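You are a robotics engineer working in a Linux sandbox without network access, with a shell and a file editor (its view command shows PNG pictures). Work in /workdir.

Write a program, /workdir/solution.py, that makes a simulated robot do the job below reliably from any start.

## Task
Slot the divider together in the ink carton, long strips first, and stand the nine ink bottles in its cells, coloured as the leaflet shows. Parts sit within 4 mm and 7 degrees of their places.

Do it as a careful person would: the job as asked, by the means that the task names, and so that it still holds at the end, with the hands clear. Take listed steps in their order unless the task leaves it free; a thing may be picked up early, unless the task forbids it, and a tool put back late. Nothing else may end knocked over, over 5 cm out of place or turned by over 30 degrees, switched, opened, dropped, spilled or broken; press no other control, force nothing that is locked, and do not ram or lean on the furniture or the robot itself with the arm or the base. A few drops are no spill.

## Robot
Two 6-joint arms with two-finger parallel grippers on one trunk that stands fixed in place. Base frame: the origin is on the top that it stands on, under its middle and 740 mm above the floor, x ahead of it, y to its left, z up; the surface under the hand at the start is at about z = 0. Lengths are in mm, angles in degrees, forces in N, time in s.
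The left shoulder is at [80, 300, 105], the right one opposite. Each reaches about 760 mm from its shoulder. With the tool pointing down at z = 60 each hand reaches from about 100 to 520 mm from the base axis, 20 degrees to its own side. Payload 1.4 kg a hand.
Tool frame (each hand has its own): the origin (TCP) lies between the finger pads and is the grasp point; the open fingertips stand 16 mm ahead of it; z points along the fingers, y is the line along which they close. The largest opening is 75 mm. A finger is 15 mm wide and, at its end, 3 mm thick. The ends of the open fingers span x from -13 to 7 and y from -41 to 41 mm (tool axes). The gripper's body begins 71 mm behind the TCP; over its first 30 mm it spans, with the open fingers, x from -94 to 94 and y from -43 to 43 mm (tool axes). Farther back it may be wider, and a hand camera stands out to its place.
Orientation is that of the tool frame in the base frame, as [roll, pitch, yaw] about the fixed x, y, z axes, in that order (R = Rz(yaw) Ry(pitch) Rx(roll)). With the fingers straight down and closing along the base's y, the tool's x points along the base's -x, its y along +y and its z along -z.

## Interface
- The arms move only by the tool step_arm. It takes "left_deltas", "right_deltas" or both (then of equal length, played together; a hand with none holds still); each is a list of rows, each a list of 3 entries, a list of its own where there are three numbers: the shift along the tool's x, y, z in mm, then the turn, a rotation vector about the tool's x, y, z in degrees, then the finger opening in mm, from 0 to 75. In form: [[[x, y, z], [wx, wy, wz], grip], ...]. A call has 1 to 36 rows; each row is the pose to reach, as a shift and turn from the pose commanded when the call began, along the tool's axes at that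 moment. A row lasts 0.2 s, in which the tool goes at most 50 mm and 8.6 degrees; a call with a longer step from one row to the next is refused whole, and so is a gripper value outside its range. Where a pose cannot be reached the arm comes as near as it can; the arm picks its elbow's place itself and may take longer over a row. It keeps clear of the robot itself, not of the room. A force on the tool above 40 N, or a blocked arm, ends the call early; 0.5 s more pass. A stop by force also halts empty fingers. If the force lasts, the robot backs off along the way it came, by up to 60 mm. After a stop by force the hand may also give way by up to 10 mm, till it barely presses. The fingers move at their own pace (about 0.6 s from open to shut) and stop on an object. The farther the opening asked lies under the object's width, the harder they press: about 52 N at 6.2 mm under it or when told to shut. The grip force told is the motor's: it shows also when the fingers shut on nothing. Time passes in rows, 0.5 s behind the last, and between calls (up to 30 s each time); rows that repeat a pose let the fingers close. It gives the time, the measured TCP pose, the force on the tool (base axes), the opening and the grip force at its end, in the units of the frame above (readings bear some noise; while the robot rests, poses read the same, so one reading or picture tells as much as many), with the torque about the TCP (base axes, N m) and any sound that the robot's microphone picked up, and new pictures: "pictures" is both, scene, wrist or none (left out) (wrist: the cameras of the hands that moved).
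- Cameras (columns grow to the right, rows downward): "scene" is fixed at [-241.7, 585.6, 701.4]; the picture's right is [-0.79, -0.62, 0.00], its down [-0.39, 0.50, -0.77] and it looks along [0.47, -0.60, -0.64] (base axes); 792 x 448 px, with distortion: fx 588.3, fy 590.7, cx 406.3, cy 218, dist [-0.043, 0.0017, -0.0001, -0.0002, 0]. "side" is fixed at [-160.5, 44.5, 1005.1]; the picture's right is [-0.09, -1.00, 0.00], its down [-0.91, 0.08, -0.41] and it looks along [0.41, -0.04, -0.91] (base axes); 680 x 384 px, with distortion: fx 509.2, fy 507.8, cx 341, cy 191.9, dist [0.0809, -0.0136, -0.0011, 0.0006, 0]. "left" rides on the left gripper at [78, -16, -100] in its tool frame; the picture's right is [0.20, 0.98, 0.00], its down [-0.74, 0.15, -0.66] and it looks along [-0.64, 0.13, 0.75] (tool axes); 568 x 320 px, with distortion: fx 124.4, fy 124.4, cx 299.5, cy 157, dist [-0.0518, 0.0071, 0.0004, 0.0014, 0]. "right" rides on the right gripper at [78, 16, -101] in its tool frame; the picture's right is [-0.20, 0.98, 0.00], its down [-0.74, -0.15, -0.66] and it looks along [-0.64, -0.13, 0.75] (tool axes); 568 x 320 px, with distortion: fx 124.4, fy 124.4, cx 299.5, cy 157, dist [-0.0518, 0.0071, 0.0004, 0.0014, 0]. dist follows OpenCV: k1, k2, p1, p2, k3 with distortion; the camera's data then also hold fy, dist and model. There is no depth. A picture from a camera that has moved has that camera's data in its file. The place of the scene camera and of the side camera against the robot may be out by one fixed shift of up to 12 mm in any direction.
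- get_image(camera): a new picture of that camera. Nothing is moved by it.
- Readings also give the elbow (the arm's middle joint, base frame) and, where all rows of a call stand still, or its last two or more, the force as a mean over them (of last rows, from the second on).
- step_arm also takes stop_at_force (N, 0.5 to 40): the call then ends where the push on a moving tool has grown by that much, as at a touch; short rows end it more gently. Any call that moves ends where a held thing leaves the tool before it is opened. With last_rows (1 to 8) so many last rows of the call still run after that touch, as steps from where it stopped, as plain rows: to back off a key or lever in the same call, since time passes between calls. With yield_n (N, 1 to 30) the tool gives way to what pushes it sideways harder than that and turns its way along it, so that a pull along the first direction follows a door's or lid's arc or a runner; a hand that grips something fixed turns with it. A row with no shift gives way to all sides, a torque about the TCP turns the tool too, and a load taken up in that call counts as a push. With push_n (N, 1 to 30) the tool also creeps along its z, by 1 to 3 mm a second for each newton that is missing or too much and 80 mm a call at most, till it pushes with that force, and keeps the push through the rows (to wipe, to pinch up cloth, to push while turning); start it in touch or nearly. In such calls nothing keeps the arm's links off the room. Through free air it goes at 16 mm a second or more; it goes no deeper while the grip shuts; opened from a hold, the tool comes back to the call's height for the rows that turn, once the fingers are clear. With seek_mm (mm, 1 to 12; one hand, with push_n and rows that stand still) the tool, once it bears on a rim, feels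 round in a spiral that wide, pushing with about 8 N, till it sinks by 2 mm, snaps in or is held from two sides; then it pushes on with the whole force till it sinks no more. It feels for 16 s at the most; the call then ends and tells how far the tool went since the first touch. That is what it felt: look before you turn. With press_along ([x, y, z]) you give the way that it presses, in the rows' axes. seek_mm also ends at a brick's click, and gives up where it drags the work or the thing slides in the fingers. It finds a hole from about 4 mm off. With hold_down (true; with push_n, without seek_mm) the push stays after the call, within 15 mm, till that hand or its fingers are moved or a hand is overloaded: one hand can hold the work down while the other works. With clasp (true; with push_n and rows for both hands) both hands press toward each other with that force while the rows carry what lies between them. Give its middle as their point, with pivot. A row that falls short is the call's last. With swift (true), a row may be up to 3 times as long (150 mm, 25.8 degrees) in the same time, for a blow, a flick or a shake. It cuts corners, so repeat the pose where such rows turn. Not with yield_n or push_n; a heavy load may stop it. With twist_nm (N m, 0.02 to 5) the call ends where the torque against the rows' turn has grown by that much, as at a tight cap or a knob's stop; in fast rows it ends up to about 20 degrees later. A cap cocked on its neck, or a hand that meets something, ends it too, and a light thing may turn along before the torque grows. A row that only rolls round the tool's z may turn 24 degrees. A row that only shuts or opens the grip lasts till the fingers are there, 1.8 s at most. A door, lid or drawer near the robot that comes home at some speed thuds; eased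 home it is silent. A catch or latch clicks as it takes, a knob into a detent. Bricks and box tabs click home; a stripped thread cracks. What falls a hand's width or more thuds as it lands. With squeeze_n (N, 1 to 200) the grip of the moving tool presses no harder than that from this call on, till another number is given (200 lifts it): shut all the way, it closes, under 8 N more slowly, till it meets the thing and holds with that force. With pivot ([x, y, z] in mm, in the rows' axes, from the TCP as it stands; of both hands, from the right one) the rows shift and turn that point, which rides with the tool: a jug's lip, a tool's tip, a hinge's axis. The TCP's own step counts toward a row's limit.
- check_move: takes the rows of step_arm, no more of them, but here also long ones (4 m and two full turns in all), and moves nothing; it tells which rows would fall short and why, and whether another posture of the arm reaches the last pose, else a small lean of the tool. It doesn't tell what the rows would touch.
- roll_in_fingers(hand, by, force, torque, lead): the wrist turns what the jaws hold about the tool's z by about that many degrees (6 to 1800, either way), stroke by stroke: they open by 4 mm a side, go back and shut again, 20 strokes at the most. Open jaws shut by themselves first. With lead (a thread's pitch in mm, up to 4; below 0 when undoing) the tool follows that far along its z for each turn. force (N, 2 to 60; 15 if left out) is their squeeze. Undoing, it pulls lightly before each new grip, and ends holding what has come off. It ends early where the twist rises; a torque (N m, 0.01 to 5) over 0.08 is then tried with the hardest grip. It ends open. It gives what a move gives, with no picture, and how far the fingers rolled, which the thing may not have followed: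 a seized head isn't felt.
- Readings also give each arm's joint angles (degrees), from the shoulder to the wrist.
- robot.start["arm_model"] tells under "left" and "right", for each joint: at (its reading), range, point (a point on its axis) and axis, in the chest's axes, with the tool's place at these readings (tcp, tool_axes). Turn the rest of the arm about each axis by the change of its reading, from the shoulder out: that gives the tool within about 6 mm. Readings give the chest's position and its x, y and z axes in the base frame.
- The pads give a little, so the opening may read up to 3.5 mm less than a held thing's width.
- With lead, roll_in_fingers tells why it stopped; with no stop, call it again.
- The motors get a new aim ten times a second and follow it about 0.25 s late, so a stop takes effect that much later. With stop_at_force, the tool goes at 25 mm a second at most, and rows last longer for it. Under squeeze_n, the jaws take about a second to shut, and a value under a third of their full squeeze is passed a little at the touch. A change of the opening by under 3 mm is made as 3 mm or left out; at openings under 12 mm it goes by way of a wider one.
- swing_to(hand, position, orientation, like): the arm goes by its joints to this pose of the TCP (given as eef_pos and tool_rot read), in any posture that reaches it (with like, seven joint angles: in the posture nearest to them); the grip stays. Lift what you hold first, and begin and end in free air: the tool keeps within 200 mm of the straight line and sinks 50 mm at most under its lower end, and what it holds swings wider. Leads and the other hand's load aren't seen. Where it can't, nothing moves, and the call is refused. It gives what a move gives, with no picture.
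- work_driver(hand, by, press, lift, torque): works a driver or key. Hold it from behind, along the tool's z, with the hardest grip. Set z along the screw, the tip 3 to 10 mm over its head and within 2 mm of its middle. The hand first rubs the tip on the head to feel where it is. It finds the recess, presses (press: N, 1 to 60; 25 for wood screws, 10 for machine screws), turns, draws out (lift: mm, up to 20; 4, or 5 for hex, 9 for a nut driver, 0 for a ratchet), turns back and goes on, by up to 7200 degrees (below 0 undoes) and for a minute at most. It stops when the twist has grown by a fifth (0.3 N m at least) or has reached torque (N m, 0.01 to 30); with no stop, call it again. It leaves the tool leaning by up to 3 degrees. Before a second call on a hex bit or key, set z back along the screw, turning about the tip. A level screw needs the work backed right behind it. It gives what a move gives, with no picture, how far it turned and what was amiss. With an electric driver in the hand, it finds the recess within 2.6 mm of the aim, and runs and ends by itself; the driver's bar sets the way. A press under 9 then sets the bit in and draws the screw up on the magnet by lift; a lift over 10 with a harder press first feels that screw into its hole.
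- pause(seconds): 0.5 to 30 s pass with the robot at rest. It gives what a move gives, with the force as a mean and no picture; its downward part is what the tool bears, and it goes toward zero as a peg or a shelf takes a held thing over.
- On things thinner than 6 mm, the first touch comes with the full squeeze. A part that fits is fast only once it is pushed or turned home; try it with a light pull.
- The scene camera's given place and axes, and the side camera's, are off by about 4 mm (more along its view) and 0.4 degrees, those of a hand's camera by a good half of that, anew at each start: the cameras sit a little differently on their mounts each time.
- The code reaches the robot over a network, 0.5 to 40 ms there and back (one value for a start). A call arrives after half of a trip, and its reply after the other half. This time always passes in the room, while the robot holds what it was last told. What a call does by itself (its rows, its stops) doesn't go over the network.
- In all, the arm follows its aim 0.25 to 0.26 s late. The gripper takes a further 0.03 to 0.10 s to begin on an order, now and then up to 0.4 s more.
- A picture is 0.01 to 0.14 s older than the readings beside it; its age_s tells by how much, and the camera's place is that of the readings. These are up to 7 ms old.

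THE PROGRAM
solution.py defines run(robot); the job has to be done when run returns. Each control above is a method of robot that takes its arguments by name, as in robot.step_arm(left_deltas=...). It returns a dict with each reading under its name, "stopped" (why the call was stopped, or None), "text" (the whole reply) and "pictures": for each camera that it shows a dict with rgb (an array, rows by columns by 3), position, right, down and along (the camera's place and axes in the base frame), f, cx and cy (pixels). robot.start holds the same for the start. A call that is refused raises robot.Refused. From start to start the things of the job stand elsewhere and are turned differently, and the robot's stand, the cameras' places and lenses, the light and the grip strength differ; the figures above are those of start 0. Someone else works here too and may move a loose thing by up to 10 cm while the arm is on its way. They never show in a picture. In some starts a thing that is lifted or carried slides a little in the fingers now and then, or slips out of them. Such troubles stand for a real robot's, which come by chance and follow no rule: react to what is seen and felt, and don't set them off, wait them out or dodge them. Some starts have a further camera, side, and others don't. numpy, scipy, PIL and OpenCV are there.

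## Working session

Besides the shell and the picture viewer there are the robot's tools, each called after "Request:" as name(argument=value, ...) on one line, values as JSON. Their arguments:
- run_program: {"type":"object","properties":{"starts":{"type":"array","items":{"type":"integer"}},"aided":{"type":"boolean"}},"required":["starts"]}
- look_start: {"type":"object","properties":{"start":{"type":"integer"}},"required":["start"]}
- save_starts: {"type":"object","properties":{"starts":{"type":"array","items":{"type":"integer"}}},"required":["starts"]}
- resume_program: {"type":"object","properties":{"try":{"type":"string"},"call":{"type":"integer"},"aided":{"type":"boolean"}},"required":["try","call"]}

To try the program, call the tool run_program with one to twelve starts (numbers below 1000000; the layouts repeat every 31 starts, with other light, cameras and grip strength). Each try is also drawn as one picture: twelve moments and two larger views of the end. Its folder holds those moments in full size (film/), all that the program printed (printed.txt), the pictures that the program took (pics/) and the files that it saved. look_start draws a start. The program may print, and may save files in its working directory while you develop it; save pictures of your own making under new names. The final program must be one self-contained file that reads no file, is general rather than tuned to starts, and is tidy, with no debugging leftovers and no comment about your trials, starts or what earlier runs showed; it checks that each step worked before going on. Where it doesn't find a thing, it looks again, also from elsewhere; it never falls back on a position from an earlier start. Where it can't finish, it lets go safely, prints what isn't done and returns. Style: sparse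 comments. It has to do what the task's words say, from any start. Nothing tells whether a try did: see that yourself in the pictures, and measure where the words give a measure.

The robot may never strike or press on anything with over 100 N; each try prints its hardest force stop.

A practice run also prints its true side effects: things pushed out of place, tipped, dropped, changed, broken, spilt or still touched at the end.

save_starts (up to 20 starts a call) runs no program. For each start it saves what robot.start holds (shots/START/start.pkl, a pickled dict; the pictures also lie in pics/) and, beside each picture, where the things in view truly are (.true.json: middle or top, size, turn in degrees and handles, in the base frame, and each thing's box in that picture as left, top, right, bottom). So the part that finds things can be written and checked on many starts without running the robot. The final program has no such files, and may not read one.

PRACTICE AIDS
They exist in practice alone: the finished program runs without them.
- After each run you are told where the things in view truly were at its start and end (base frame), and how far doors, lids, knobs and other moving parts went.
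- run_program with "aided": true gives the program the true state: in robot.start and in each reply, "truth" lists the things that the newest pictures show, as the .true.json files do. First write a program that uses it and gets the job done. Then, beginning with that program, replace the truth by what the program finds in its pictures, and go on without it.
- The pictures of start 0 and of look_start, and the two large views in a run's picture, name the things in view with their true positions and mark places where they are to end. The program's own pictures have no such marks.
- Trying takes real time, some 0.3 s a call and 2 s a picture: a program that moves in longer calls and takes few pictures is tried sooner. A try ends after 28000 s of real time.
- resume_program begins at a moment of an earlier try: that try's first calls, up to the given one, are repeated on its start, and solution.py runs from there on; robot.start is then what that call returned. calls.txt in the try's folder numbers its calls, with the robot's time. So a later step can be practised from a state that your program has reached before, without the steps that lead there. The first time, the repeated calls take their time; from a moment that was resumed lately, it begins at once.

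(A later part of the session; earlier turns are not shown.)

Request:
run_program(starts=[286,348,259,260,261,262,263,264,265,267,269,270], aided=true)

```text
start 286: the program ran to its end; ended at 886 s after 562 calls; force stops 0; side effects: none; picture: runs/035_start286/film.png
truly, at the start (base frame, mm): ink carton middle [229.0, -291.0, 25.0], turned 22.0 degrees; long divider strip middle [204.0, -93.0, 33.0], turned -66.0 degrees; short divider strip middle [285.0, -57.0, 33.0], turned -66.0 degrees; long divider strip middle [244.0, -75.0, 33.0], turned -66.0 degrees; short divider strip middle [325.0, -39.0, 33.0], turned -66.0 degrees; red ink bottle middle [353.0, -457.0, 40.0], turned 37.0 degrees; green ink bottle middle [287.0, -460.0, 40.0], turned -177.0 degrees; blue ink bottle middle [255.0, -536.0, 40.0], turned -68.0 degrees; green ink bottle middle [462.0, -408.0, 40.0], turned 71.0 degrees; yellow ink bottle middle [502.0, -577.0, 40.0], turned 42.0 degrees; green ink bottle middle [73.0, -450.0, 40.0], turned -157.0 degrees; blue ink bottle middle [431.0, -240.0, 40.0], turned 135.0 degrees; green ink bottle middle [373.0, -323.0, 40.0], turned -112.0 degrees; red ink bottle middle [286.0, -679.0, 40.0], turned -130.0 degrees; blue plug middle [354.0, 288.0, 7.0], turned -90.0 degrees; blue plug middle [354.0, 202.0, 7.0], turned -90.0 degrees
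truly, at the end (base frame, mm): ink carton middle [244.0, -270.0, 25.0], turned 18.0 degrees; long divider strip middle [250.0, -291.0, 25.0], turned -162.0 degrees; short divider strip middle [219.0, -278.0, 25.0], turned 108.0 degrees; long divider strip middle [236.0, -247.0, 25.0], turned -161.0 degrees; short divider strip middle [268.0, -261.0, 25.0], turned 108.0 degrees; red ink bottle middle [279.0, -209.0, 43.0], turned 87.0 degrees; green ink bottle middle [228.0, -224.0, 43.0], turned -141.0 degrees; blue ink bottle middle [308.0, -299.0, 43.0], turned -3.0 degrees; green ink bottle middle [295.0, -253.0, 43.0], turned 104.0 degrees; yellow ink bottle middle [243.0, -269.0, 43.0], turned 32.0 degrees; green ink bottle middle [192.0, -286.0, 43.0], turned -78.0 degrees; blue ink bottle middle [179.0, -241.0, 43.0], turned 124.0 degrees; green ink bottle middle [258.0, -314.0, 43.0], turned -136.0 degrees; red ink bottle middle [208.0, -331.0, 43.0], turned -108.0 degrees; blue lead middle [241.0, 245.0, 3.0]; blue plug middle [354.0, 288.0, 7.0], turned -90.0 degrees
Done: the divider is built and the nine bottles stand in their cells.
worst long 2: 1.8 mm 0 deg | short 2: 1.5 mm 0 deg | bottle 9: 2.0 mm 0 deg
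real time 1308 s, 193 pictures

start 348: the program ran to its end; ended at 995 s after 634 calls; force stops 0; side effects: none; picture: runs/035_start348/film.png
truly, at the start (base frame, mm): ink carton middle [229.0, -291.0, 25.0], turned 22.0 degrees; long divider strip middle [204.0, -93.0, 33.0], turned -66.0 degrees; short divider strip middle [285.0, -57.0, 33.0], turned -66.0 degrees; long divider strip middle [244.0, -75.0, 33.0], turned -66.0 degrees; short divider strip middle [325.0, -39.0, 33.0], turned -66.0 degrees; red ink bottle middle [353.0, -457.0, 40.0], turned 37.0 degrees; green ink bottle middle [287.0, -460.0, 40.0], turned -177.0 degrees; blue ink bottle middle [255.0, -536.0, 40.0], turned -68.0 degrees; green ink bottle middle [462.0, -408.0, 40.0], turned 71.0 degrees; yellow ink bottle middle [502.0, -577.0, 40.0], turned 42.0 degrees; green ink bottle middle [73.0, -450.0, 40.0], turned -157.0 degrees; blue ink bottle middle [431.0, -240.0, 40.0], turned 135.0 degrees; green ink bottle middle [373.0, -323.0, 40.0], turned -112.0 degrees; red ink bottle middle [286.0, -679.0, 40.0], turned -130.0 degrees; blue plug middle [354.0, 288.0, 7.0], turned -90.0 degrees; blue plug middle [354.0, 202.0, 7.0], turned -90.0 degrees
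truly, at the end (base frame, mm): ink carton middle [229.0, -253.0, 25.0], turned 22.0 degrees; long divider strip middle [237.0, -276.0, 25.0], turned -159.0 degrees; short divider strip middle [204.0, -264.0, 25.0], turned 112.0 degrees; long divider strip middle [220.0, -232.0, 25.0], turned -158.0 degrees; short divider strip middle [253.0, -244.0, 25.0], turned 111.0 degrees; red ink bottle middle [260.0, -190.0, 43.0], turned 91.0 degrees; green ink bottle middle [181.0, -274.0, 43.0], turned -152.0 degrees; blue ink bottle middle [295.0, -277.0, 43.0], turned 3.0 degrees; green ink bottle middle [277.0, -235.0, 43.0], turned 106.0 degrees; yellow ink bottle middle [229.0, -254.0, 43.0], turned 38.0 degrees; green ink bottle middle [246.0, -298.0, 43.0], turned -88.0 degrees; blue ink bottle middle [164.0, -230.0, 43.0], turned 128.0 degrees; green ink bottle middle [214.0, -209.0, 43.0], turned -105.0 degrees; red ink bottle middle [196.0, -315.0, 43.0], turned -104.0 degrees; blue lead middle [241.0, 245.0, 3.0]; blue plug middle [354.0, 288.0, 7.0], turned -90.0 degrees
Done: the divider is built and the nine bottles stand in their cells.
worst long 2: 1.5 mm 0 deg | short 2: 1.2 mm 0 deg | bottle 9: 2.7 mm 0 deg
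real time 1440 s, 214 pictures

start 259: the program ran to its end; ended at 773 s after 524 calls; force stops 0; side effects: none; picture: runs/035_start259/film.png
truly, at the start (base frame, mm): ink carton middle [246.0, 55.0, 25.0], turned -94.0 degrees; long divider strip middle [191.0, 239.0, 33.0], turned -59.0 degrees; short divider strip middle [266.0, 284.0, 33.0], turned -59.0 degrees; long divider strip middle [228.0, 261.0, 33.0], turned -59.0 degrees; short divider strip middle [304.0, 307.0, 33.0], turned -59.0 degrees; red ink bottle middle [101.0, 4.0, 40.0], turned -171.0 degrees; green ink bottle middle [166.0, -158.0, 40.0], turned -172.0 degrees; blue ink bottle middle [230.0, -167.0, 40.0], turned -81.0 degrees; green ink bottle middle [368.0, 142.0, 40.0], turned -127.0 degrees; yellow ink bottle middle [336.0, -178.0, 40.0], turned -132.0 degrees; green ink bottle middle [73.0, -156.0, 40.0], turned 106.0 degrees; blue ink bottle middle [103.0, 79.0, 40.0], turned 82.0 degrees; green ink bottle middle [317.0, -293.0, 40.0], turned -164.0 degrees; red ink bottle middle [185.0, -270.0, 40.0], turned 78.0 degrees; red plug middle [303.0, 402.0, 7.0], turned -90.0 degrees; strip stand middle [247.0, 273.0, 11.0], turned -59.0 degrees
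truly, at the end (base frame, mm): ink carton middle [240.0, 59.0, 25.0], turned -90.0 degrees; long divider strip middle [263.0, 59.0, 25.0], turned -90.0 degrees; short divider strip middle [239.0, 33.0, 25.0], turned -1.0 degrees; long divider strip middle [216.0, 60.0, 25.0], turned -90.0 degrees; short divider strip middle [239.0, 86.0, 25.0], turned 0.0 degrees; red ink bottle middle [193.0, 113.0, 43.0], turned -140.0 degrees; green ink bottle middle [238.0, 6.0, 43.0], turned -160.0 degrees; blue ink bottle middle [288.0, 112.0, 43.0], turned -37.0 degrees; green ink bottle middle [192.0, 60.0, 43.0], turned -159.0 degrees; yellow ink bottle middle [240.0, 62.0, 43.0], turned -72.0 degrees; green ink bottle middle [240.0, 113.0, 43.0], turned 147.0 degrees; blue ink bottle middle [194.0, 6.0, 43.0], turned 82.0 degrees; green ink bottle middle [286.0, 60.0, 43.0], turned -78.0 degrees; red ink bottle middle [287.0, 5.0, 43.0], turned 62.0 degrees; red lead middle [191.0, 445.0, 3.0]; red plug middle [303.0, 402.0, 7.0], turned -90.0 degrees
Done: the divider is built and the nine bottles stand in their cells.
worst long 2: 1.1 mm 0 deg | short 2: 1.1 mm 1 deg | bottle 9: 3.0 mm 0 deg
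real time 1201 s, 175 pictures

start 260: the program ran to its end; ended at 736 s after 529 calls; force stops 0; side effects: none; picture: runs/035_start260/film.png
truly, at the start (base frame, mm): ink carton middle [364.0, -232.0, 25.0], turned -93.0 degrees; long divider strip middle [313.0, -21.0, 33.0], turned -88.0 degrees; short divider strip middle [401.0, -18.0, 33.0], turned -88.0 degrees; long divider strip middle [357.0, -19.0, 33.0], turned -88.0 degrees; short divider strip middle [445.0, -17.0, 33.0], turned -88.0 degrees; red ink bottle middle [232.0, -361.0, 40.0], turned -17.0 degrees; green ink bottle middle [230.0, -32.0, 40.0], turned -130.0 degrees; blue ink bottle middle [338.0, -571.0, 40.0], turned 4.0 degrees; green ink bottle middle [535.0, -424.0, 40.0], turned -157.0 degrees; yellow ink bottle middle [450.0, -594.0, 40.0], turned 145.0 degrees; green ink bottle middle [342.0, -383.0, 40.0], turned 79.0 degrees; blue ink bottle middle [500.0, -254.0, 40.0], turned -45.0 degrees; green ink bottle middle [381.0, -468.0, 40.0], turned 153.0 degrees; red ink bottle middle [157.0, -501.0, 40.0], turned 119.0 degrees; blue plug middle [404.0, 252.0, 7.0], turned -90.0 degrees; blue plug middle [404.0, 338.0, 7.0], turned -90.0 degrees
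truly, at the end (base frame, mm): ink carton middle [350.0, -232.0, 25.0], turned -90.0 degrees; long divider strip middle [372.0, -233.0, 25.0], turned -90.0 degrees; short divider strip middle [349.0, -259.0, 25.0], turned 180.0 degrees; long divider strip middle [325.0, -233.0, 25.0], turned -89.0 degrees; short divider strip middle [349.0, -206.0, 25.0], turned 180.0 degrees; red ink bottle middle [303.0, -179.0, 43.0], turned 77.0 degrees; green ink bottle middle [347.0, -286.0, 43.0], turned 173.0 degrees; blue ink bottle middle [395.0, -179.0, 43.0], turned 67.0 degrees; green ink bottle middle [397.0, -232.0, 43.0], turned -131.0 degrees; yellow ink bottle middle [349.0, -233.0, 43.0], turned -167.0 degrees; green ink bottle middle [303.0, -230.0, 43.0], turned 141.0 degrees; blue ink bottle middle [301.0, -286.0, 43.0], turned -59.0 degrees; green ink bottle middle [349.0, -179.0, 43.0], turned -160.0 degrees; red ink bottle middle [394.0, -285.0, 43.0], turned -164.0 degrees; blue lead middle [291.0, 295.0, 3.0]; blue plug middle [404.0, 338.0, 7.0], turned -90.0 degrees
Done: the divider is built and the nine bottles stand in their cells.
worst long 2: 1.8 mm 0 deg | short 2: 1.1 mm 0 deg | bottle 9: 3.2 mm 0 deg
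real time 1145 s, 181 pictures

start 261: the program ran to its end; ended at 319 s after 114 calls; force stops 0; side effects: none; picture: runs/035_start261/film.png
truly, at the start (base frame, mm): ink carton middle [408.0, -355.0, 25.0], turned 83.0 degrees; long divider strip middle [240.0, 3.0, 33.0], turned -106.0 degrees; short divider strip middle [325.0, -22.0, 33.0], turned -106.0 degrees; long divider strip middle [283.0, -10.0, 33.0], turned -106.0 degrees; short divider strip middle [367.0, -34.0, 33.0], turned -106.0 degrees; red ink bottle middle [622.0, -580.0, 40.0], turned 1.0 degrees; green ink bottle middle [209.0, -332.0, 40.0], turned -64.0 degrees; blue ink bottle middle [128.0, -428.0, 40.0], turned -137.0 degrees; green ink bottle middle [510.0, -137.0, 40.0], turned 142.0 degrees; yellow ink bottle middle [508.0, -616.0, 40.0], turned 92.0 degrees; green ink bottle middle [211.0, -230.0, 40.0], turned -179.0 degrees; blue ink bottle middle [219.0, -148.0, 40.0], turned -46.0 degrees; green ink bottle middle [409.0, -186.0, 40.0], turned 64.0 degrees; red ink bottle middle [209.0, -476.0, 40.0], turned 145.0 degrees; blue plug middle [404.0, 252.0, 7.0], turned -90.0 degrees; blue plug middle [404.0, 338.0, 7.0], turned -90.0 degrees
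truly, at the end (base frame, mm): ink carton middle [408.0, -355.0, 25.0], turned 83.0 degrees; long divider strip middle [240.0, 3.0, 33.0], turned -106.0 degrees; short divider strip middle [325.0, -22.0, 33.0], turned -106.0 degrees; long divider strip middle [283.0, -10.0, 33.0], turned -106.0 degrees; short divider strip middle [367.0, -34.0, 33.0], turned -106.0 degrees; red ink bottle middle [622.0, -580.0, 40.0], turned 1.0 degrees; green ink bottle middle [209.0, -332.0, 40.0], turned -64.0 degrees; blue ink bottle middle [128.0, -428.0, 40.0], turned -137.0 degrees; green ink bottle middle [510.0, -137.0, 40.0], turned 142.0 degrees; yellow ink bottle middle [508.0, -616.0, 40.0], turned 92.0 degrees; green ink bottle middle [211.0, -230.0, 40.0], turned -179.0 degrees; blue ink bottle middle [219.0, -148.0, 40.0], turned -46.0 degrees; green ink bottle middle [409.0, -186.0, 40.0], turned 64.0 degrees; red ink bottle middle [209.0, -476.0, 40.0], turned 145.0 degrees; blue lead middle [291.0, 295.0, 3.0]; blue plug middle [404.0, 338.0, 7.0], turned -90.0 degrees
Not done: 4 of the 4 strips and 9 of the 9 bottles are not in place (the stand is no longer there).
worst long 2: 383.6 mm 0 deg | short 2: 318.7 mm 0 deg | bottle 9: 240.8 mm 0 deg
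real time 497 s, 48 pictures

start 262: the program ran to its end; ended at 1016 s after 725 calls; force stops 0; side effects: none; picture: runs/035_start262/film.png
truly, at the start (base frame, mm): ink carton middle [244.0, -81.0, 25.0], turned -79.0 degrees; long divider strip middle [210.0, 148.0, 33.0], turned -86.0 degrees; short divider strip middle [298.0, 154.0, 33.0], turned -86.0 degrees; long divider strip middle [254.0, 151.0, 33.0], turned -86.0 degrees; short divider strip middle [342.0, 157.0, 33.0], turned -86.0 degrees; red ink bottle middle [402.0, -389.0, 40.0], turned -120.0 degrees; green ink bottle middle [255.0, -237.0, 40.0], turned -96.0 degrees; blue ink bottle middle [329.0, -374.0, 40.0], turned 32.0 degrees; green ink bottle middle [397.0, -95.0, 40.0], turned -11.0 degrees; yellow ink bottle middle [406.0, -305.0, 40.0], turned -124.0 degrees; green ink bottle middle [112.0, -126.0, 40.0], turned 168.0 degrees; blue ink bottle middle [63.0, 83.0, 40.0], turned -26.0 degrees; green ink bottle middle [388.0, -200.0, 40.0], turned -118.0 degrees; red ink bottle middle [93.0, -2.0, 40.0], turned -24.0 degrees; red plug middle [303.0, 302.0, 7.0], turned -90.0 degrees; red plug middle [303.0, 388.0, 7.0], turned -90.0 degrees
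truly, at the end (base frame, mm): ink carton middle [244.0, -74.0, 25.0], turned -79.0 degrees; long divider strip middle [221.0, -79.0, 25.0], turned -80.0 degrees; short divider strip middle [239.0, -48.0, 25.0], turned 12.0 degrees; long divider strip middle [267.0, -69.0, 25.0], turned -78.0 degrees; short divider strip middle [250.0, -100.0, 25.0], turned 11.0 degrees; red ink bottle middle [187.0, -30.0, 43.0], turned -18.0 degrees; green ink bottle middle [234.0, -21.0, 43.0], turned -84.0 degrees; blue ink bottle middle [210.0, -135.0, 43.0], turned 89.0 degrees; green ink bottle middle [291.0, -63.0, 43.0], turned 13.0 degrees; yellow ink bottle middle [244.0, -75.0, 43.0], turned -82.0 degrees; green ink bottle middle [255.0, -126.0, 43.0], turned 137.0 degrees; blue ink bottle middle [280.0, -15.0, 43.0], turned 45.0 degrees; green ink bottle middle [199.0, -81.0, 43.0], turned -77.0 degrees; red ink bottle middle [300.0, -115.0, 43.0], turned -86.0 degrees; red lead middle [191.0, 345.0, 3.0]; red plug middle [303.0, 388.0, 7.0], turned -90.0 degrees
Done: the divider is built and the nine bottles stand in their cells.
worst long 2: 0.5 mm 0 deg | short 2: 0.9 mm 2 deg | bottle 9: 2.3 mm 0 deg
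real time 1490 s, 229 pictures

start 263: the program ran to its end; ended at 1245 s after 777 calls; force stops 0; side effects: none; picture: runs/035_start263/film.png
truly, at the start (base frame, mm): ink carton middle [261.0, 26.0, 25.0], turned 0.0 degrees; long divider strip middle [242.0, 203.0, 33.0], turned -78.0 degrees; short divider strip middle [328.0, 222.0, 33.0], turned -78.0 degrees; long divider strip middle [285.0, 212.0, 33.0], turned -78.0 degrees; short divider strip middle [371.0, 231.0, 33.0], turned -78.0 degrees; red ink bottle middle [102.0, -29.0, 40.0], turned -153.0 degrees; green ink bottle middle [184.0, -112.0, 40.0], turned -152.0 degrees; blue ink bottle middle [-25.0, -131.0, 40.0], turned -157.0 degrees; green ink bottle middle [297.0, -93.0, 40.0], turned -113.0 degrees; yellow ink bottle middle [476.0, -305.0, 40.0], turned -35.0 degrees; green ink bottle middle [117.0, 93.0, 40.0], turned 92.0 degrees; blue ink bottle middle [314.0, -208.0, 40.0], turned -131.0 degrees; green ink bottle middle [407.0, -171.0, 40.0], turned -96.0 degrees; red ink bottle middle [98.0, -160.0, 40.0], turned -105.0 degrees; strip stand middle [306.0, 217.0, 11.0], turned -78.0 degrees; red plug middle [303.0, 402.0, 7.0], turned -90.0 degrees
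truly, at the end (base frame, mm): ink carton middle [258.0, 39.0, 25.0], turned 4.0 degrees; long divider strip middle [259.0, 16.0, 25.0], turned 4.0 degrees; short divider strip middle [231.0, 38.0, 25.0], turned -86.0 degrees; long divider strip middle [256.0, 63.0, 25.0], turned 4.0 degrees; short divider strip middle [284.0, 41.0, 25.0], turned -86.0 degrees; red ink bottle middle [305.0, 91.0, 43.0], turned -101.0 degrees; green ink bottle middle [312.0, 43.0, 43.0], turned -130.0 degrees; blue ink bottle middle [203.0, 82.0, 43.0], turned -180.0 degrees; green ink bottle middle [254.0, 86.0, 43.0], turned -79.0 degrees; yellow ink bottle middle [259.0, 41.0, 43.0], turned 46.0 degrees; green ink bottle middle [206.0, 37.0, 43.0], turned 67.0 degrees; blue ink bottle middle [315.0, -4.0, 43.0], turned -98.0 degrees; green ink bottle middle [261.0, -6.0, 43.0], turned -62.0 degrees; red ink bottle middle [208.0, -12.0, 43.0], turned -68.0 degrees; red lead middle [191.0, 445.0, 3.0]; red plug middle [303.0, 402.0, 7.0], turned -90.0 degrees
Done: the divider is built and the nine bottles stand in their cells.
worst long 2: 0.8 mm 0 deg | short 2: 1.0 mm 0 deg | bottle 9: 3.0 mm 0 deg
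real time 1736 s, 247 pictures

start 264: the program ran to its end; ended at 858 s after 597 calls; force stops 0; side effects: none; picture: runs/035_start264/film.png
truly, at the start (base frame, mm): ink carton middle [365.0, -235.0, 25.0], turned -101.0 degrees; long divider strip middle [315.0, -52.0, 33.0], turned -69.0 degrees; short divider strip middle [397.0, -20.0, 33.0], turned -69.0 degrees; long divider strip middle [356.0, -36.0, 33.0], turned -69.0 degrees; short divider strip middle [438.0, -4.0, 33.0], turned -69.0 degrees; red ink bottle middle [497.0, -212.0, 40.0], turned -104.0 degrees; green ink bottle middle [199.0, -251.0, 40.0], turned -179.0 degrees; blue ink bottle middle [160.0, -349.0, 40.0], turned 134.0 degrees; green ink bottle middle [362.0, -464.0, 40.0], turned -154.0 degrees; yellow ink bottle middle [392.0, -538.0, 40.0], turned -93.0 degrees; green ink bottle middle [361.0, -616.0, 40.0], turned 108.0 degrees; blue ink bottle middle [226.0, -186.0, 40.0], turned 107.0 degrees; green ink bottle middle [429.0, -379.0, 40.0], turned 87.0 degrees; red ink bottle middle [168.0, -468.0, 40.0], turned 138.0 degrees; blue plug middle [404.0, 252.0, 7.0], turned -90.0 degrees; blue plug middle [404.0, 338.0, 7.0], turned -90.0 degrees
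truly, at the end (base frame, mm): ink carton middle [355.0, -234.0, 25.0], turned -97.0 degrees; long divider strip middle [378.0, -236.0, 25.0], turned -96.0 degrees; short divider strip middle [352.0, -260.0, 25.0], turned 173.0 degrees; long divider strip middle [332.0, -231.0, 25.0], turned 83.0 degrees; short divider strip middle [358.0, -207.0, 25.0], turned 173.0 degrees; red ink bottle middle [316.0, -175.0, 43.0], turned -81.0 degrees; green ink bottle middle [309.0, -228.0, 43.0], turned -139.0 degrees; blue ink bottle middle [410.0, -187.0, 43.0], turned -154.0 degrees; green ink bottle middle [347.0, -288.0, 43.0], turned -115.0 degrees; yellow ink bottle middle [355.0, -234.0, 43.0], turned -50.0 degrees; green ink bottle middle [404.0, -239.0, 43.0], turned 161.0 degrees; blue ink bottle middle [302.0, -282.0, 43.0], turned 79.0 degrees; green ink bottle middle [361.0, -183.0, 43.0], turned 126.0 degrees; red ink bottle middle [395.0, -294.0, 43.0], turned -137.0 degrees; blue lead middle [291.0, 295.0, 3.0]; blue plug middle [404.0, 338.0, 7.0], turned -90.0 degrees
Done: the divider is built and the nine bottles stand in their cells.
worst long 2: 0.9 mm 1 deg | short 2: 0.7 mm 0 deg | bottle 9: 2.5 mm 0 deg
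real time 1267 s, 194 pictures

start 265: the program did not end by itself; ended at 586 s after 390 calls; force stops 0; side effects: ink yellow is still touched; picture: runs/035_start265/film.png
truly, at the start (base frame, mm): ink carton middle [336.0, -235.0, 25.0], turned -93.0 degrees; long divider strip middle [252.0, -12.0, 33.0], turned -112.0 degrees; short divider strip middle [334.0, -45.0, 33.0], turned -112.0 degrees; long divider strip middle [293.0, -29.0, 33.0], turned -112.0 degrees; short divider strip middle [375.0, -62.0, 33.0], turned -112.0 degrees; red ink bottle middle [240.0, -613.0, 40.0], turned -103.0 degrees; green ink bottle middle [126.0, -459.0, 40.0], turned 178.0 degrees; blue ink bottle middle [204.0, -539.0, 40.0], turned 4.0 degrees; green ink bottle middle [484.0, -304.0, 40.0], turned -179.0 degrees; yellow ink bottle middle [443.0, -578.0, 40.0], turned -115.0 degrees; green ink bottle middle [212.0, -419.0, 40.0], turned -68.0 degrees; blue ink bottle middle [185.0, -328.0, 40.0], turned 118.0 degrees; green ink bottle middle [287.0, -396.0, 40.0], turned -145.0 degrees; red ink bottle middle [382.0, -435.0, 40.0], turned -71.0 degrees; blue plug middle [404.0, 252.0, 7.0], turned -90.0 degrees; blue plug middle [404.0, 338.0, 7.0], turned -90.0 degrees
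truly, at the end (base frame, mm): ink carton middle [324.0, -235.0, 25.0], turned -88.0 degrees; long divider strip middle [347.0, -234.0, 25.0], turned -88.0 degrees; short divider strip middle [324.0, -261.0, 25.0], turned -178.0 degrees; long divider strip middle [300.0, -236.0, 25.0], turned -88.0 degrees; short divider strip middle [323.0, -208.0, 25.0], turned -178.0 degrees; red ink bottle middle [240.0, -613.0, 40.0], turned -103.0 degrees; green ink bottle middle [126.0, -459.0, 40.0], turned 178.0 degrees; blue ink bottle middle [204.0, -539.0, 40.0], turned 4.0 degrees; green ink bottle middle [275.0, -238.0, 43.0], turned -162.0 degrees; yellow ink bottle middle [323.0, -234.0, 48.0], turned -64.0 degrees; green ink bottle middle [324.0, -288.0, 43.0], turned -3.0 degrees; blue ink bottle middle [278.0, -289.0, 43.0], turned 166.0 degrees; green ink bottle middle [310.0, -460.0, 40.0], turned -141.0 degrees; red ink bottle middle [273.0, -186.0, 43.0], turned -9.0 degrees; blue lead middle [291.0, 295.0, 3.0]; strip stand middle [314.0, -38.0, 11.0], turned -113.0 degrees

start 267: the program ran to its end; ended at 907 s after 598 calls; force stops 0; side effects: none; picture: runs/035_start267/film.png
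truly, at the start (base frame, mm): ink carton middle [363.0, -237.0, 25.0], turned -92.0 degrees; long divider strip middle [319.0, -20.0, 33.0], turned -81.0 degrees; short divider strip middle [406.0, -6.0, 33.0], turned -81.0 degrees; long divider strip middle [362.0, -13.0, 33.0], turned -81.0 degrees; short divider strip middle [449.0, 2.0, 33.0], turned -81.0 degrees; red ink bottle middle [233.0, -467.0, 40.0], turned 42.0 degrees; green ink bottle middle [326.0, -414.0, 40.0], turned -37.0 degrees; blue ink bottle middle [334.0, -531.0, 40.0], turned 71.0 degrees; green ink bottle middle [490.0, -169.0, 40.0], turned 2.0 degrees; yellow ink bottle middle [427.0, -575.0, 40.0], turned -128.0 degrees; green ink bottle middle [175.0, -541.0, 40.0], turned 33.0 degrees; blue ink bottle middle [238.0, -147.0, 40.0], turned 125.0 degrees; green ink bottle middle [433.0, -365.0, 40.0], turned 93.0 degrees; red ink bottle middle [244.0, -545.0, 40.0], turned 107.0 degrees; blue plug middle [404.0, 252.0, 7.0], turned -90.0 degrees; blue plug middle [404.0, 338.0, 7.0], turned -90.0 degrees
truly, at the end (base frame, mm): ink carton middle [369.0, -237.0, 25.0], turned -98.0 degrees; long divider strip middle [347.0, -234.0, 25.0], turned -99.0 degrees; short divider strip middle [373.0, -210.0, 25.0], turned 172.0 degrees; long divider strip middle [393.0, -239.0, 25.0], turned -97.0 degrees; short divider strip middle [366.0, -263.0, 25.0], turned 172.0 degrees; red ink bottle middle [409.0, -295.0, 43.0], turned 97.0 degrees; green ink bottle middle [378.0, -183.0, 43.0], turned -14.0 degrees; blue ink bottle middle [314.0, -282.0, 43.0], turned 111.0 degrees; green ink bottle middle [365.0, -289.0, 43.0], turned -6.0 degrees; yellow ink bottle middle [368.0, -238.0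, 43.0], turned -87.0 degrees; green ink bottle middle [323.0, -230.0, 43.0], turned 103.0 degrees; blue ink bottle middle [423.0, -190.0, 43.0], turned 105.0 degrees; green ink bottle middle [415.0, -244.0, 43.0], turned 130.0 degrees; red ink bottle middle [330.0, -178.0, 43.0], turned 176.0 degrees; blue lead middle [291.0, 295.0, 3.0]; blue plug middle [404.0, 338.0, 7.0], turned -90.0 degrees
Done: the divider is built and the nine bottles stand in their cells.
worst long 2: 1.5 mm 0 deg | short 2: 0.8 mm 0 deg | bottle 9: 3.4 mm 0 deg
real time 1324 s, 194 pictures

start 269: the program ran to its end; ended at 749 s after 531 calls; force stops 0; side effects: none; picture: runs/035_start269/film.png
truly, at the start (base frame, mm): ink carton middle [398.0, -243.0, 25.0], turned -90.0 degrees; long divider strip middle [270.0, 15.0, 33.0], turned -127.0 degrees; short divider strip middle [340.0, -38.0, 33.0], turned -127.0 degrees; long divider strip middle [305.0, -11.0, 33.0], turned -127.0 degrees; short divider strip middle [375.0, -65.0, 33.0], turned -127.0 degrees; red ink bottle middle [384.0, -454.0, 40.0], turned 36.0 degrees; green ink bottle middle [290.0, -401.0, 40.0], turned -94.0 degrees; blue ink bottle middle [166.0, -597.0, 40.0], turned -18.0 degrees; green ink bottle middle [431.0, -376.0, 40.0], turned 78.0 degrees; yellow ink bottle middle [446.0, -537.0, 40.0], turned -154.0 degrees; green ink bottle middle [216.0, -208.0, 40.0], turned -25.0 degrees; blue ink bottle middle [222.0, -365.0, 40.0], turned 177.0 degrees; green ink bottle middle [508.0, -461.0, 40.0], turned -9.0 degrees; red ink bottle middle [422.0, -610.0, 40.0], turned 178.0 degrees; blue plug middle [404.0, 338.0, 7.0], turned -90.0 degrees; blue plug middle [404.0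, 252.0, 7.0], turned -90.0 degrees
truly, at the end (base frame, mm): ink carton middle [377.0, -242.0, 25.0], turned -84.0 degrees; long divider strip middle [399.0, -240.0, 25.0], turned -83.0 degrees; short divider strip middle [379.0, -268.0, 25.0], turned -174.0 degrees; long divider strip middle [353.0, -245.0, 25.0], turned -83.0 degrees; short divider strip middle [373.0, -216.0, 25.0], turned -174.0 degrees; red ink bottle middle [323.0, -195.0, 43.0], turned 85.0 degrees; green ink bottle middle [370.0, -188.0, 43.0], turned -43.0 degrees; blue ink bottle middle [418.0, -183.0, 43.0], turned 80.0 degrees; green ink bottle middle [329.0, -248.0, 43.0], turned 114.0 degrees; yellow ink bottle middle [376.0, -242.0, 43.0], turned -116.0 degrees; green ink bottle middle [382.0, -294.0, 43.0], turned -20.0 degrees; blue ink bottle middle [338.0, -299.0, 43.0], turned -133.0 degrees; green ink bottle middle [421.0, -237.0, 43.0], turned 11.0 degrees; red ink bottle middle [428.0, -288.0, 43.0], turned -133.0 degrees; blue lead middle [291.0, 295.0, 3.0]; blue plug middle [404.0, 338.0, 7.0], turned -90.0 degrees
Done: the divider is built and the nine bottles stand in their cells.
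worst long 2: 1.4 mm 0 deg | short 2: 1.3 mm 0 deg | bottle 9: 2.8 mm 0 deg
real time 1156 s, 180 pictures

start 270: the program ran to its end; ended at 931 s after 617 calls; force stops 0; side effects: none; picture: runs/035_start270/film.png
truly, at the start (base frame, mm): ink carton middle [318.0, 159.0, 25.0], turned 178.0 degrees; long divider strip middle [218.0, 364.0, 33.0], turned -102.0 degrees; short divider strip middle [304.0, 346.0, 33.0], turned -102.0 degrees; long divider strip middle [261.0, 355.0, 33.0], turned -102.0 degrees; short divider strip middle [347.0, 337.0, 33.0], turned -102.0 degrees; red ink bottle middle [236.0, -153.0, 40.0], turned -73.0 degrees; green ink bottle middle [156.0, 40.0, 40.0], turned -70.0 degrees; blue ink bottle middle [482.0, -139.0, 40.0], turned 4.0 degrees; green ink bottle middle [384.0, -1.0, 40.0], turned 8.0 degrees; yellow ink bottle middle [251.0, 15.0, 40.0], turned -13.0 degrees; green ink bottle middle [162.0, 179.0, 40.0], turned -1.0 degrees; blue ink bottle middle [251.0, -223.0, 40.0], turned 138.0 degrees; green ink bottle middle [276.0, -76.0, 40.0], turned 68.0 degrees; red ink bottle middle [94.0, -72.0, 40.0], turned 0.0 degrees; strip stand middle [283.0, 350.0, 11.0], turned -102.0 degrees; ink carton leaflet middle [542.0, 157.0, 133.0], turned -91.0 degrees
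truly, at the end (base frame, mm): ink carton middle [316.0, 161.0, 25.0], turned -175.0 degrees; long divider strip middle [318.0, 137.0, 25.0], turned -175.0 degrees; short divider strip middle [290.0, 158.0, 25.0], turned 95.0 degrees; long divider strip middle [314.0, 184.0, 25.0], turned -174.0 degrees; short divider strip middle [343.0, 162.0, 25.0], turned 94.0 degrees; red ink bottle middle [268.0, 110.0, 43.0], turned -50.0 degrees; green ink bottle middle [369.0, 166.0, 43.0], turned -33.0 degrees; blue ink bottle middle [261.0, 203.0, 43.0], turned 67.0 degrees; green ink bottle middle [265.0, 155.0, 43.0], turned -3.0 degrees; yellow ink bottle middle [316.0, 161.0, 43.0], turned 10.0 degrees; green ink bottle middle [311.0, 208.0, 43.0], turned 23.0 degrees; blue ink bottle middle [372.0, 118.0, 43.0], turned -171.0 degrees; green ink bottle middle [318.0, 114.0, 43.0], turned 90.0 degrees; red ink bottle middle [362.0, 212.0, 43.0], turned 91.0 degrees; strip stand middle [285.0, 350.0, 11.0], turned -101.0 degrees; red plug middle [303.0, 502.0, 7.0], turned -90.0 degrees
Done: the divider is built and the nine bottles stand in their cells.
worst long 2: 0.6 mm 0 deg | short 2: 1.4 mm 1 deg | bottle 9: 2.8 mm 0 deg
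real time 1343 s, 210 pictures
```

```bash
cd /workdir; ls runs/035_start261 runs/035_start265; cat runs/035_start261/trace.txt | head -60; cat runs/035_start261/printed.txt
```

```text
runs/035_start261:
calls.txt
film
film.png
moves.pkl
pics
printed.txt
solution.py
states.pkl
trace.txt
views.pkl

runs/035_start265:
calls.txt
film
film.png
pics
printed.txt
solution.py
trace.txt
   3       go#3 rows 12 err -2.0 3.2 0.6 | -0.1 -0.4 0.1 -0.1 1.2 -0.1 F 2.7 -1.7 2.2
   4       go#4 rows 12 err -2.3 -2.1 -0.3 | 0.1 -0.8 0.6 -0.4 1.1 -0.1 F 0.9 2.0 1.9
   7       go#9 rows 11 err -2.4 -2.3 0.2 | 0.2 0.4 -0.4 0.6 -1.1 -0.9 F -0.5 1.8 -4.7
   9       go#11 rows 10 err 0.3 3.4 -1.1 | -0.1 -1.1 0.9 -0.2 0.5 0.4 F 2.3 1.9 0.1
  12       go#13 rows 18 err 1.1 -1.8 -0.3 | 0.7 0.6 -0.3 0.4 0.1 0.2 F 1.3 -2.5 -0.3
  14       go#14 rows 11 err -2.1 3.6 -0.6 | 0.3 0.5 -0.2 0.3 -1.3 -0.9 F 0.0 -2.4 -2.7
  16       go#16 rows 10 err -0.2 -2.9 -0.2 | -0.1 -1.1 0.7 -0.2 0.3 0.4 F 1.7 -1.1 1.3
  19       go#18 rows 18 err -0.1 -0.7 -1.1 | 0.1 0.8 -0.3 0.4 0.3 -0.2 F 0.7 2.7 -2.8
 147       go#19 rows 14 err 2.5 3.8 -3.7 | -0.7 0.4 -0.0 0.8 0.3 -0.2 F -2.0 4.8 -6.9
 152       go#22 rows 24 err 1.6 -0.5 -0.6 | -0.2 0.2 -0.0 -0.4 -0.4 0.6 F -3.4 -0.5 -5.4
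 156       go#25 rows 31 err -6.7 2.6 -2.6 | -0.1 -0.2 0.0 1.6 0.6 -0.6 F -4.7 -1.2 -5.8
 159       go#27 rows 18 err -1.2 0.2 0.4 | -0.5 -0.9 0.5 -0.4 -0.5 -0.6 F 1.9 -1.1 2.2
 161       go#28 rows 14 err -5.4 0.8 -2.5 | 0.2 0.4 -0.1 1.0 -1.3 0.0 F 0.2 -3.3 -4.5
 165       go#31 rows 23 err 2.1 -6.3 0.5 | -0.6 0.0 0.3 -0.7 1.2 0.1 F -4.0 1.6 -5.3
 170       go#34 rows 31 err -2.7 0.7 -1.2 | 0.0 0.1 -0.1 0.7 -0.3 -0.5 F -2.9 1.5 -6.1
 173       go#36 rows 18 err -1.7 -1.8 1.6 | 0.2 -0.7 0.1 -0.1 1.1 0.1 F 3.9 1.5 3.7
 186 SURVEY [ 418.82 -355.96   82.69] [ 315.17  -16.36 -106.29] [ 575.04 -223.36] [('bgrgygrgb', 0.3)] r2(632,-582)0.83 r2(218,-477)0.89 g2(222,-230)0.87 g2(420,-187)0.88 g2(521,-138)0.89 g2(219,-332)0.89 b2(138,-429)0.90 b2(230,-149)0.91 y2(518,-618)0.85
 200 PLAN long  call 36 right cost 2.0 tilt 10 x -3 pick 180 place 180 way [-1.  0.  0.] angle 6 Thing [315.2 -16.4  -1.9]
 210       go#37 rows 19 err -1.2 1.1 1.4 | 0.2 -0.3 0.1 -0.2 -0.2 0.2 F -3.6 -6.7 -3.9
 224 NOTE the stand is no longer there
 228       go#39 rows 19 err -0.8 1.8 1.2 | 0.7 -0.2 -0.2 0.4 0.5 0.9 F 1.9 0.5 2.9
 228       go#40 rows 1 err 0.5 -1.0 -0.3 | 0.6 -0.3 0.3 -0.3 0.3 0.2 F -2.9 0.2 -5.5
 229       go#41 rows 1 err -1.8 -1.0 -1.6 | -0.2 0.1 0.3 0.1 0.3 0.2 F 1.1 1.4 2.7
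 233       go#46 rows 11 err -2.9 -2.0 -0.5 | 0.1 -0.2 0.2 0.2 -1.4 -1.5 F -1.3 4.1 -3.8
 235       go#48 rows 10 err -2.0 -0.4 0.7 | 0.7 -0.3 0.0 -0.0 0.4 0.8 F 1.2 3.3 -4.9
 238       go#50 rows 19 err 4.0 3.2 3.4 | -0.6 0.4 -0.8 -0.5 -0.5 -0.6 F 0.8 -1.2 1.1
 240       go#51 rows 11 err 1.9 2.4 1.1 | -0.6 0.4 -0.4 -0.3 -1.5 -1.5 F -0.9 -2.6 -3.2
 242       go#53 rows 10 err -1.1 -6.3 -0.1 | -0.3 -1.0 0.5 0.8 0.0 -0.1 F 1.9 -0.2 1.1
 244       go#55 rows 18 err 2.5 -3.9 -0.6 | 0.1 0.8 -0.3 -0.5 1.2 1.2 F -0.7 2.2 -4.0
 277       go#56 rows 14 err -3.6 2.3 -3.0 | 0.3 -0.1 0.3 0.8 0.1 -0.2 F -1.5 3.8 -6.1
 281       go#59 rows 23 err 0.6 -2.7 0.1 | 0.2 -0.3 0.4 -0.7 -0.4 0.6 F -4.5 -0.7 -5.0
 286       go#62 rows 31 err -3.7 2.3 -2.4 | -0.0 0.2 -0.2 1.2 0.7 -0.2 F -3.3 -1.3 -6.7
 289       go#64 rows 18 err -0.4 -0.3 2.5 | -0.1 -1.0 0.1 -0.3 -0.3 -0.4 F 2.2 -1.8 3.6
 290       go#65 rows 13 err -5.7 -1.8 -2.6 | -0.3 -0.1 0.4 0.9 -1.7 -0.8 F -2.0 -4.1 -6.2
 294       go#68 rows 23 err 3.1 -4.7 0.5 | -0.3 0.3 0.0 -0.6 1.3 0.0 F -3.6 0.6 -5.6
 298       go#71 rows 31 err -4.3 2.3 -1.1 | 0.3 0.0 -0.2 1.1 -0.3 -0.3 F -4.2 1.2 -7.1
 301       go#73 rows 18 err -1.4 -1.5 0.9 | 0.2 -0.5 0.2 -0.1 1.0 0.2 F 3.9 0.9 1.5
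 323 SURVEY [ 418.54 -355.9    82.67] [ 315.23  -16.08 -106.26] [ 577.92 -214.08] [('bgrgygrgb', 0.7)] r2(632,-582)0.85 r2(218,-476)0.90 g2(222,-230)0.87 g2(420,-187)0.88 g2(520,-137)0.89 g2(219,-332)0.89 b2(138,-428)0.90 b2(230,-148)0.91 y2(517,-617)0.85
 329 PLAN long  call 73 right cost 1.9 tilt 0 x -4 pick 180 place -0 way [1. 0. 0.] angle 6 Thing [315.2 -16.1  -1.9]
 338       go#74 rows 19 err -2.7 3.2 2.0 | 0.1 -0.0 -0.4 0.0 -1.1 0.3 F -3.7 -7.6 -3.5
 344 NOTE the stand is no longer there
 348       go#76 rows 19 err -3.2 -0.7 -0.4 | 0.3 -0.5 0.4 0.2 1.2 0.7 F 2.5 -0.1 3.3
 348       go#77 rows 1 err -1.1 1.0 -0.2 | -0.2 -0.2 0.1 -0.0 0.3 0.2 F -0.4 -0.7 1.1
 349       go#78 rows 1 err 0.6 0.5 -1.3 | 0.0 0.2 0.2 -0.1 -0.2 0.1 F -2.2 3.3 -4.6
 353       go#83 rows 11 err -0.6 -0.8 1.0 | -0.5 -0.1 -0.2 0.2 -1.4 -2.0 F -1.7 3.2 -4.3
 355       go#85 rows 10 err -0.5 0.6 -1.6 | 0.2 -0.2 0.5 -0.2 0.2 0.2 F 1.4 2.9 -0.6
 358       go#87 rows 18 err 2.4 -0.3 3.1 | 0.2 0.5 -1.0 0.4 -0.4 -0.4 F 1.9 -2.3 1.2
 359       go#88 rows 11 err 0.0 -1.4 1.9 | -0.4 -0.2 -0.3 0.3 -0.3 -1.3 F 0.2 -2.7 -3.9
 361       go#90 rows 10 err -1.5 -0.0 -4.1 | 0.1 0.3 0.7 -0.3 -0.3 0.2 F 1.5 -1.4 1.6
 364       go#92 rows 18 err -1.9 -3.1 3.3 | 0.1 -0.5 -0.4 0.2 1.3 -0.3 F 0.3 2.1 -2.9
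 396 SURVEY [ 418.37 -355.51   82.64] [ 315.1   -15.86 -106.32] [ 577.6 -212.8] [('bgrgygrgb', 1.1)] r2(632,-581)0.85 r2(218,-476)0.90 g2(222,-230)0.87 g2(420,-186)0.88 g2(526,-137)0.89 g2(219,-332)0.89 b2(138,-428)0.90 b2(229,-148)0.91 y2(517,-617)0.85
 404 PLAN long  call 92 right cost 2.2 tilt 10 x 21 pick 180 place 180 way [-1.  0.  0.] angle 6 Thing [315.1 -15.9  -1.9]
 416       go#93 rows 20 err -4.4 -2.1 -1.2 | 0.1 0.0 0.3 0.7 -0.7 -0.3 F -4.5 -6.8 -4.0
 424 NOTE the stand is no longer there
 428       go#95 rows 20 err 4.6 -2.2 0.5 | -0.2 0.1 0.0 -1.2 -0.2 0.1 F 2.4 0.1 4.5
 429       go#96 rows 1 err 0.2 0.1 0.6 | -0.1 -0.4 0.1 -0.3 -0.2 -0.0 F 0.3 2.9 4.1
 429       go#97 rows 1 err 1.7 1.1 0.2 | 0.3 -0.0 0.0 -0.3 -0.2 0.3 F 1.0 -1.8 1.9
 433       go#102 rows 11 err 0.2 1.6 1.9 | -0.3 -0.1 -0.4 0.3 0.1 -0.1 F -0.7 2.2 -4.5
 435       go#104 rows 10 err -4.3 -0.4 -2.5 | 0.4 0.2 0.4 -0.0 -1.1 -0.1 F 1.0 1.3 -2.0
 438       go#106 rows 19 err 1.1 5.1 8.2 | -0.4 -1.0 -0.9 -0.6 1.0 0.3 F -1.9 -3.2 -1.5
Not done: 4 of the 4 strips and 9 of the 9 bottles are not in place (the stand is no longer there).
worst long 2: 383.6 mm 0 deg | short 2: 318.7 mm 0 deg | bottle 9: 240.8 mm 0 deg
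real time 497 s, 48 pictures
```

```bash
cd /workdir; tail -40 runs/035_start265/trace.txt; cat runs/035_start265/printed.txt; tail -8 runs/035_start265/calls.txt
```

```text
 807   pic 127 carton out 0.4 sup 0.93 n 117 surp 0 at 330.3 -226.7 93.6 | rel -52.9 0.2 4.0 -0.0 0.0 -89.7 | true-est -0.1 0.7 0.5 tilt 0
 807     settled -0.2 0.1 0.0
 810     grip (36.0,) 36.0
 811       go#364 rows 6 err -1.0 -0.1 -1.2 | 0.0 -0.1 0.3 -0.1 0.0 0.0 F -0.4 -0.6 -5.1
 811       go#365 rows 7 err 0.5 -0.6 -0.0 | 0.2 -0.1 0.1 -0.2 0.6 0.1 F -5.5 -0.8 -4.1
 812   pic 128 carton out 2.0 sup 0.99 n 152 surp 1 at 330.0 -226.9 93.7 | rel l(0.2 -23.0 25.0)0 s(-26.0 0.9 25.0)0 l(0.8 24.0 25.0)0 s(27.0 0.1 25.0)0
 812 CHECK True pic 128 0.84 16 0.6 0.5 0.1 off 0.3 0.8
 814 PLAN yellow  call 366 right cost 2.0 tilt 32 x -3 pick -30 place -75 way [-0. -1. -0.] angle 14 Thing [ 458.2 -566.6   -0. ]
 816       go#367 rows 13 err -1.0 -2.1 -1.3 | -0.3 0.1 0.1 -0.1 -0.2 -0.6 F -8.1 6.2 -4.4
 817   pic 129 yellow out 7.0 sup 0.93 n 51 surp 3 at 457.8 -566.3 -1.3 | rel -0.6 -1.7 83.9 0.2 0.9 -29.5
 819       go#369 rows 7 err 1.3 2.6 1.3 | 0.4 0.1 -0.4 0.6 0.2 0.4 F 7.1 -5.4 1.3
 819   pic 130 yellow out 1.8 sup 0.91 n 52 surp 5 at 458.5 -566.5 -1.5 | rel -0.5 3.5 21.9 0.2 0.2 -29.9
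 819     steer 0.9 -2.2 2.8 1.9 0.1 0.3 0.1
 820       go#371 rows 5 err 2.1 1.1 -1.3 | 0.2 0.5 -0.5 0.2 0.0 0.2 F -0.1 0.1 3.3
 820   pic 131 yellow out 1.6 sup 0.93 n 55 surp 6 at 458.2 -566.1 -1.8 | rel 2.6 0.8 0.1 0.1 0.0 -29.7
 821       go#373 rows 1 err 0.0 -0.8 -0.3 | 0.0 0.0 0.1 -0.3 0.2 0.0 F 1.4 -1.1 2.4
 821     steer 0.9 0.9 -0.9 -0.8 -0.5 0.2 -0.1
 823     grip (0.0,) 26.9
 823   pic 132 held 0.82 1.9 0.2 -0.1 -0.0 -1.7 0.0 w 26.9 
 825       go#377 rows 6 err -3.3 2.7 -6.3 | 0.0 0.5 0.2 0.8 -0.0 -0.0 F -1.3 0.7 -5.1
 827       go#378 rows 8 err -0.1 4.1 -5.9 | 0.2 0.2 0.7 0.1 -0.5 -0.0 F -8.9 6.9 -6.4
 832       go#379 rows 19 err -1.1 1.4 -1.1 | 0.2 0.1 0.1 0.2 -0.3 -0.3 F -1.4 -1.5 -2.6
 832   pic 133 held 0.81 -0.3 0.3 0.1 -0.1 0.2 -0.0 w 26.9 
 832   pic 133 carton out 3.6 sup 0.97 n 90 surp 4 at 331.6 -226.1 93.3 | rel -0.3 4.5 96.5 0.3 0.4 -74.2 | true-est 1.3 -2.2 1.0 tilt 2
 835       go#381 rows 7 err -0.6 0.6 -1.2 | 0.2 -0.1 0.3 -0.3 0.0 -0.1 F -5.7 0.3 -4.3
 835   pic 134 held 0.78 -0.2 0.2 0.1 0.1 0.2 -0.0 w 26.9 
 835   pic 134 carton out 4.8 sup 0.94 n 143 surp 17 at 329.7 -227.6 93.3 | rel 1.4 -0.0 55.3 12.3 9.3 -74.4 | true-est 0.4 1.7 -0.5 tilt 16
 836       go#383 rows 1 err -1.3 0.1 -0.3 | 0.0 -0.1 0.1 0.1 -0.1 0.1 F 6.2 2.1 2.2
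 836     steer 1.0 -1.2 1.1 -1.2 0.0 -0.0 0.4
 838       go#384 rows 6 err 1.0 0.2 0.2 | 0.1 -0.0 -0.0 -0.2 0.3 0.4 F 0.2 0.4 2.4
 838     steer 0.6 1.2 -0.2 0.5 -0.1 -0.2 -0.4
 838   pic 135 held 0.83 0.3 0.1 -0.4 0.1 0.0 -0.0 w 26.9 
 839   pic 135 carton out 1.2 sup 0.97 n 160 surp 1 at 330.8 -227.8 93.5 | rel 0.5 3.4 45.6 12.2 9.3 -75.1 | true-est 0.3 0.3 0.1 tilt 16
 839     depths 5.3 -4.6
 839     steer 0.4 0.4 0.4 -0.3 0.0 -0.2 -0.5
 846       go#387 rows 24 err -1.2 0.4 1.3 | 0.1 -0.3 -0.0 0.3 0.1 0.8 F 5.4 -0.1 3.0
 848   pic 136 held 0.47 -0.7 -0.1 0.2 0.1 0.6 0.0 w 26.9 SLID
 848   pic 136 carton out 1.3 sup 0.90 n 81 surp 1 at 331.8 -227.6 93.4 | rel 0.5 -4.6 34.2 0.2 -0.2 -75.6 | true-est 0.5 0.5 0.3 tilt 1
 848     depths 11.8 11.8
 855       go#389 rows 12 err -1.1 1.4 0.5 | 0.3 0.0 -0.2 0.4 -0.0 0.0 F 0.3 -0.4 1.7
383 574.9 s step_arm
384 576.6 s step_arm
385 576.6 s get_image
386 581.7 s step_arm
387 582.6 s step_arm
388 582.6 s get_image
389 586.0 s step_arm
390 586.1 s get_image
```

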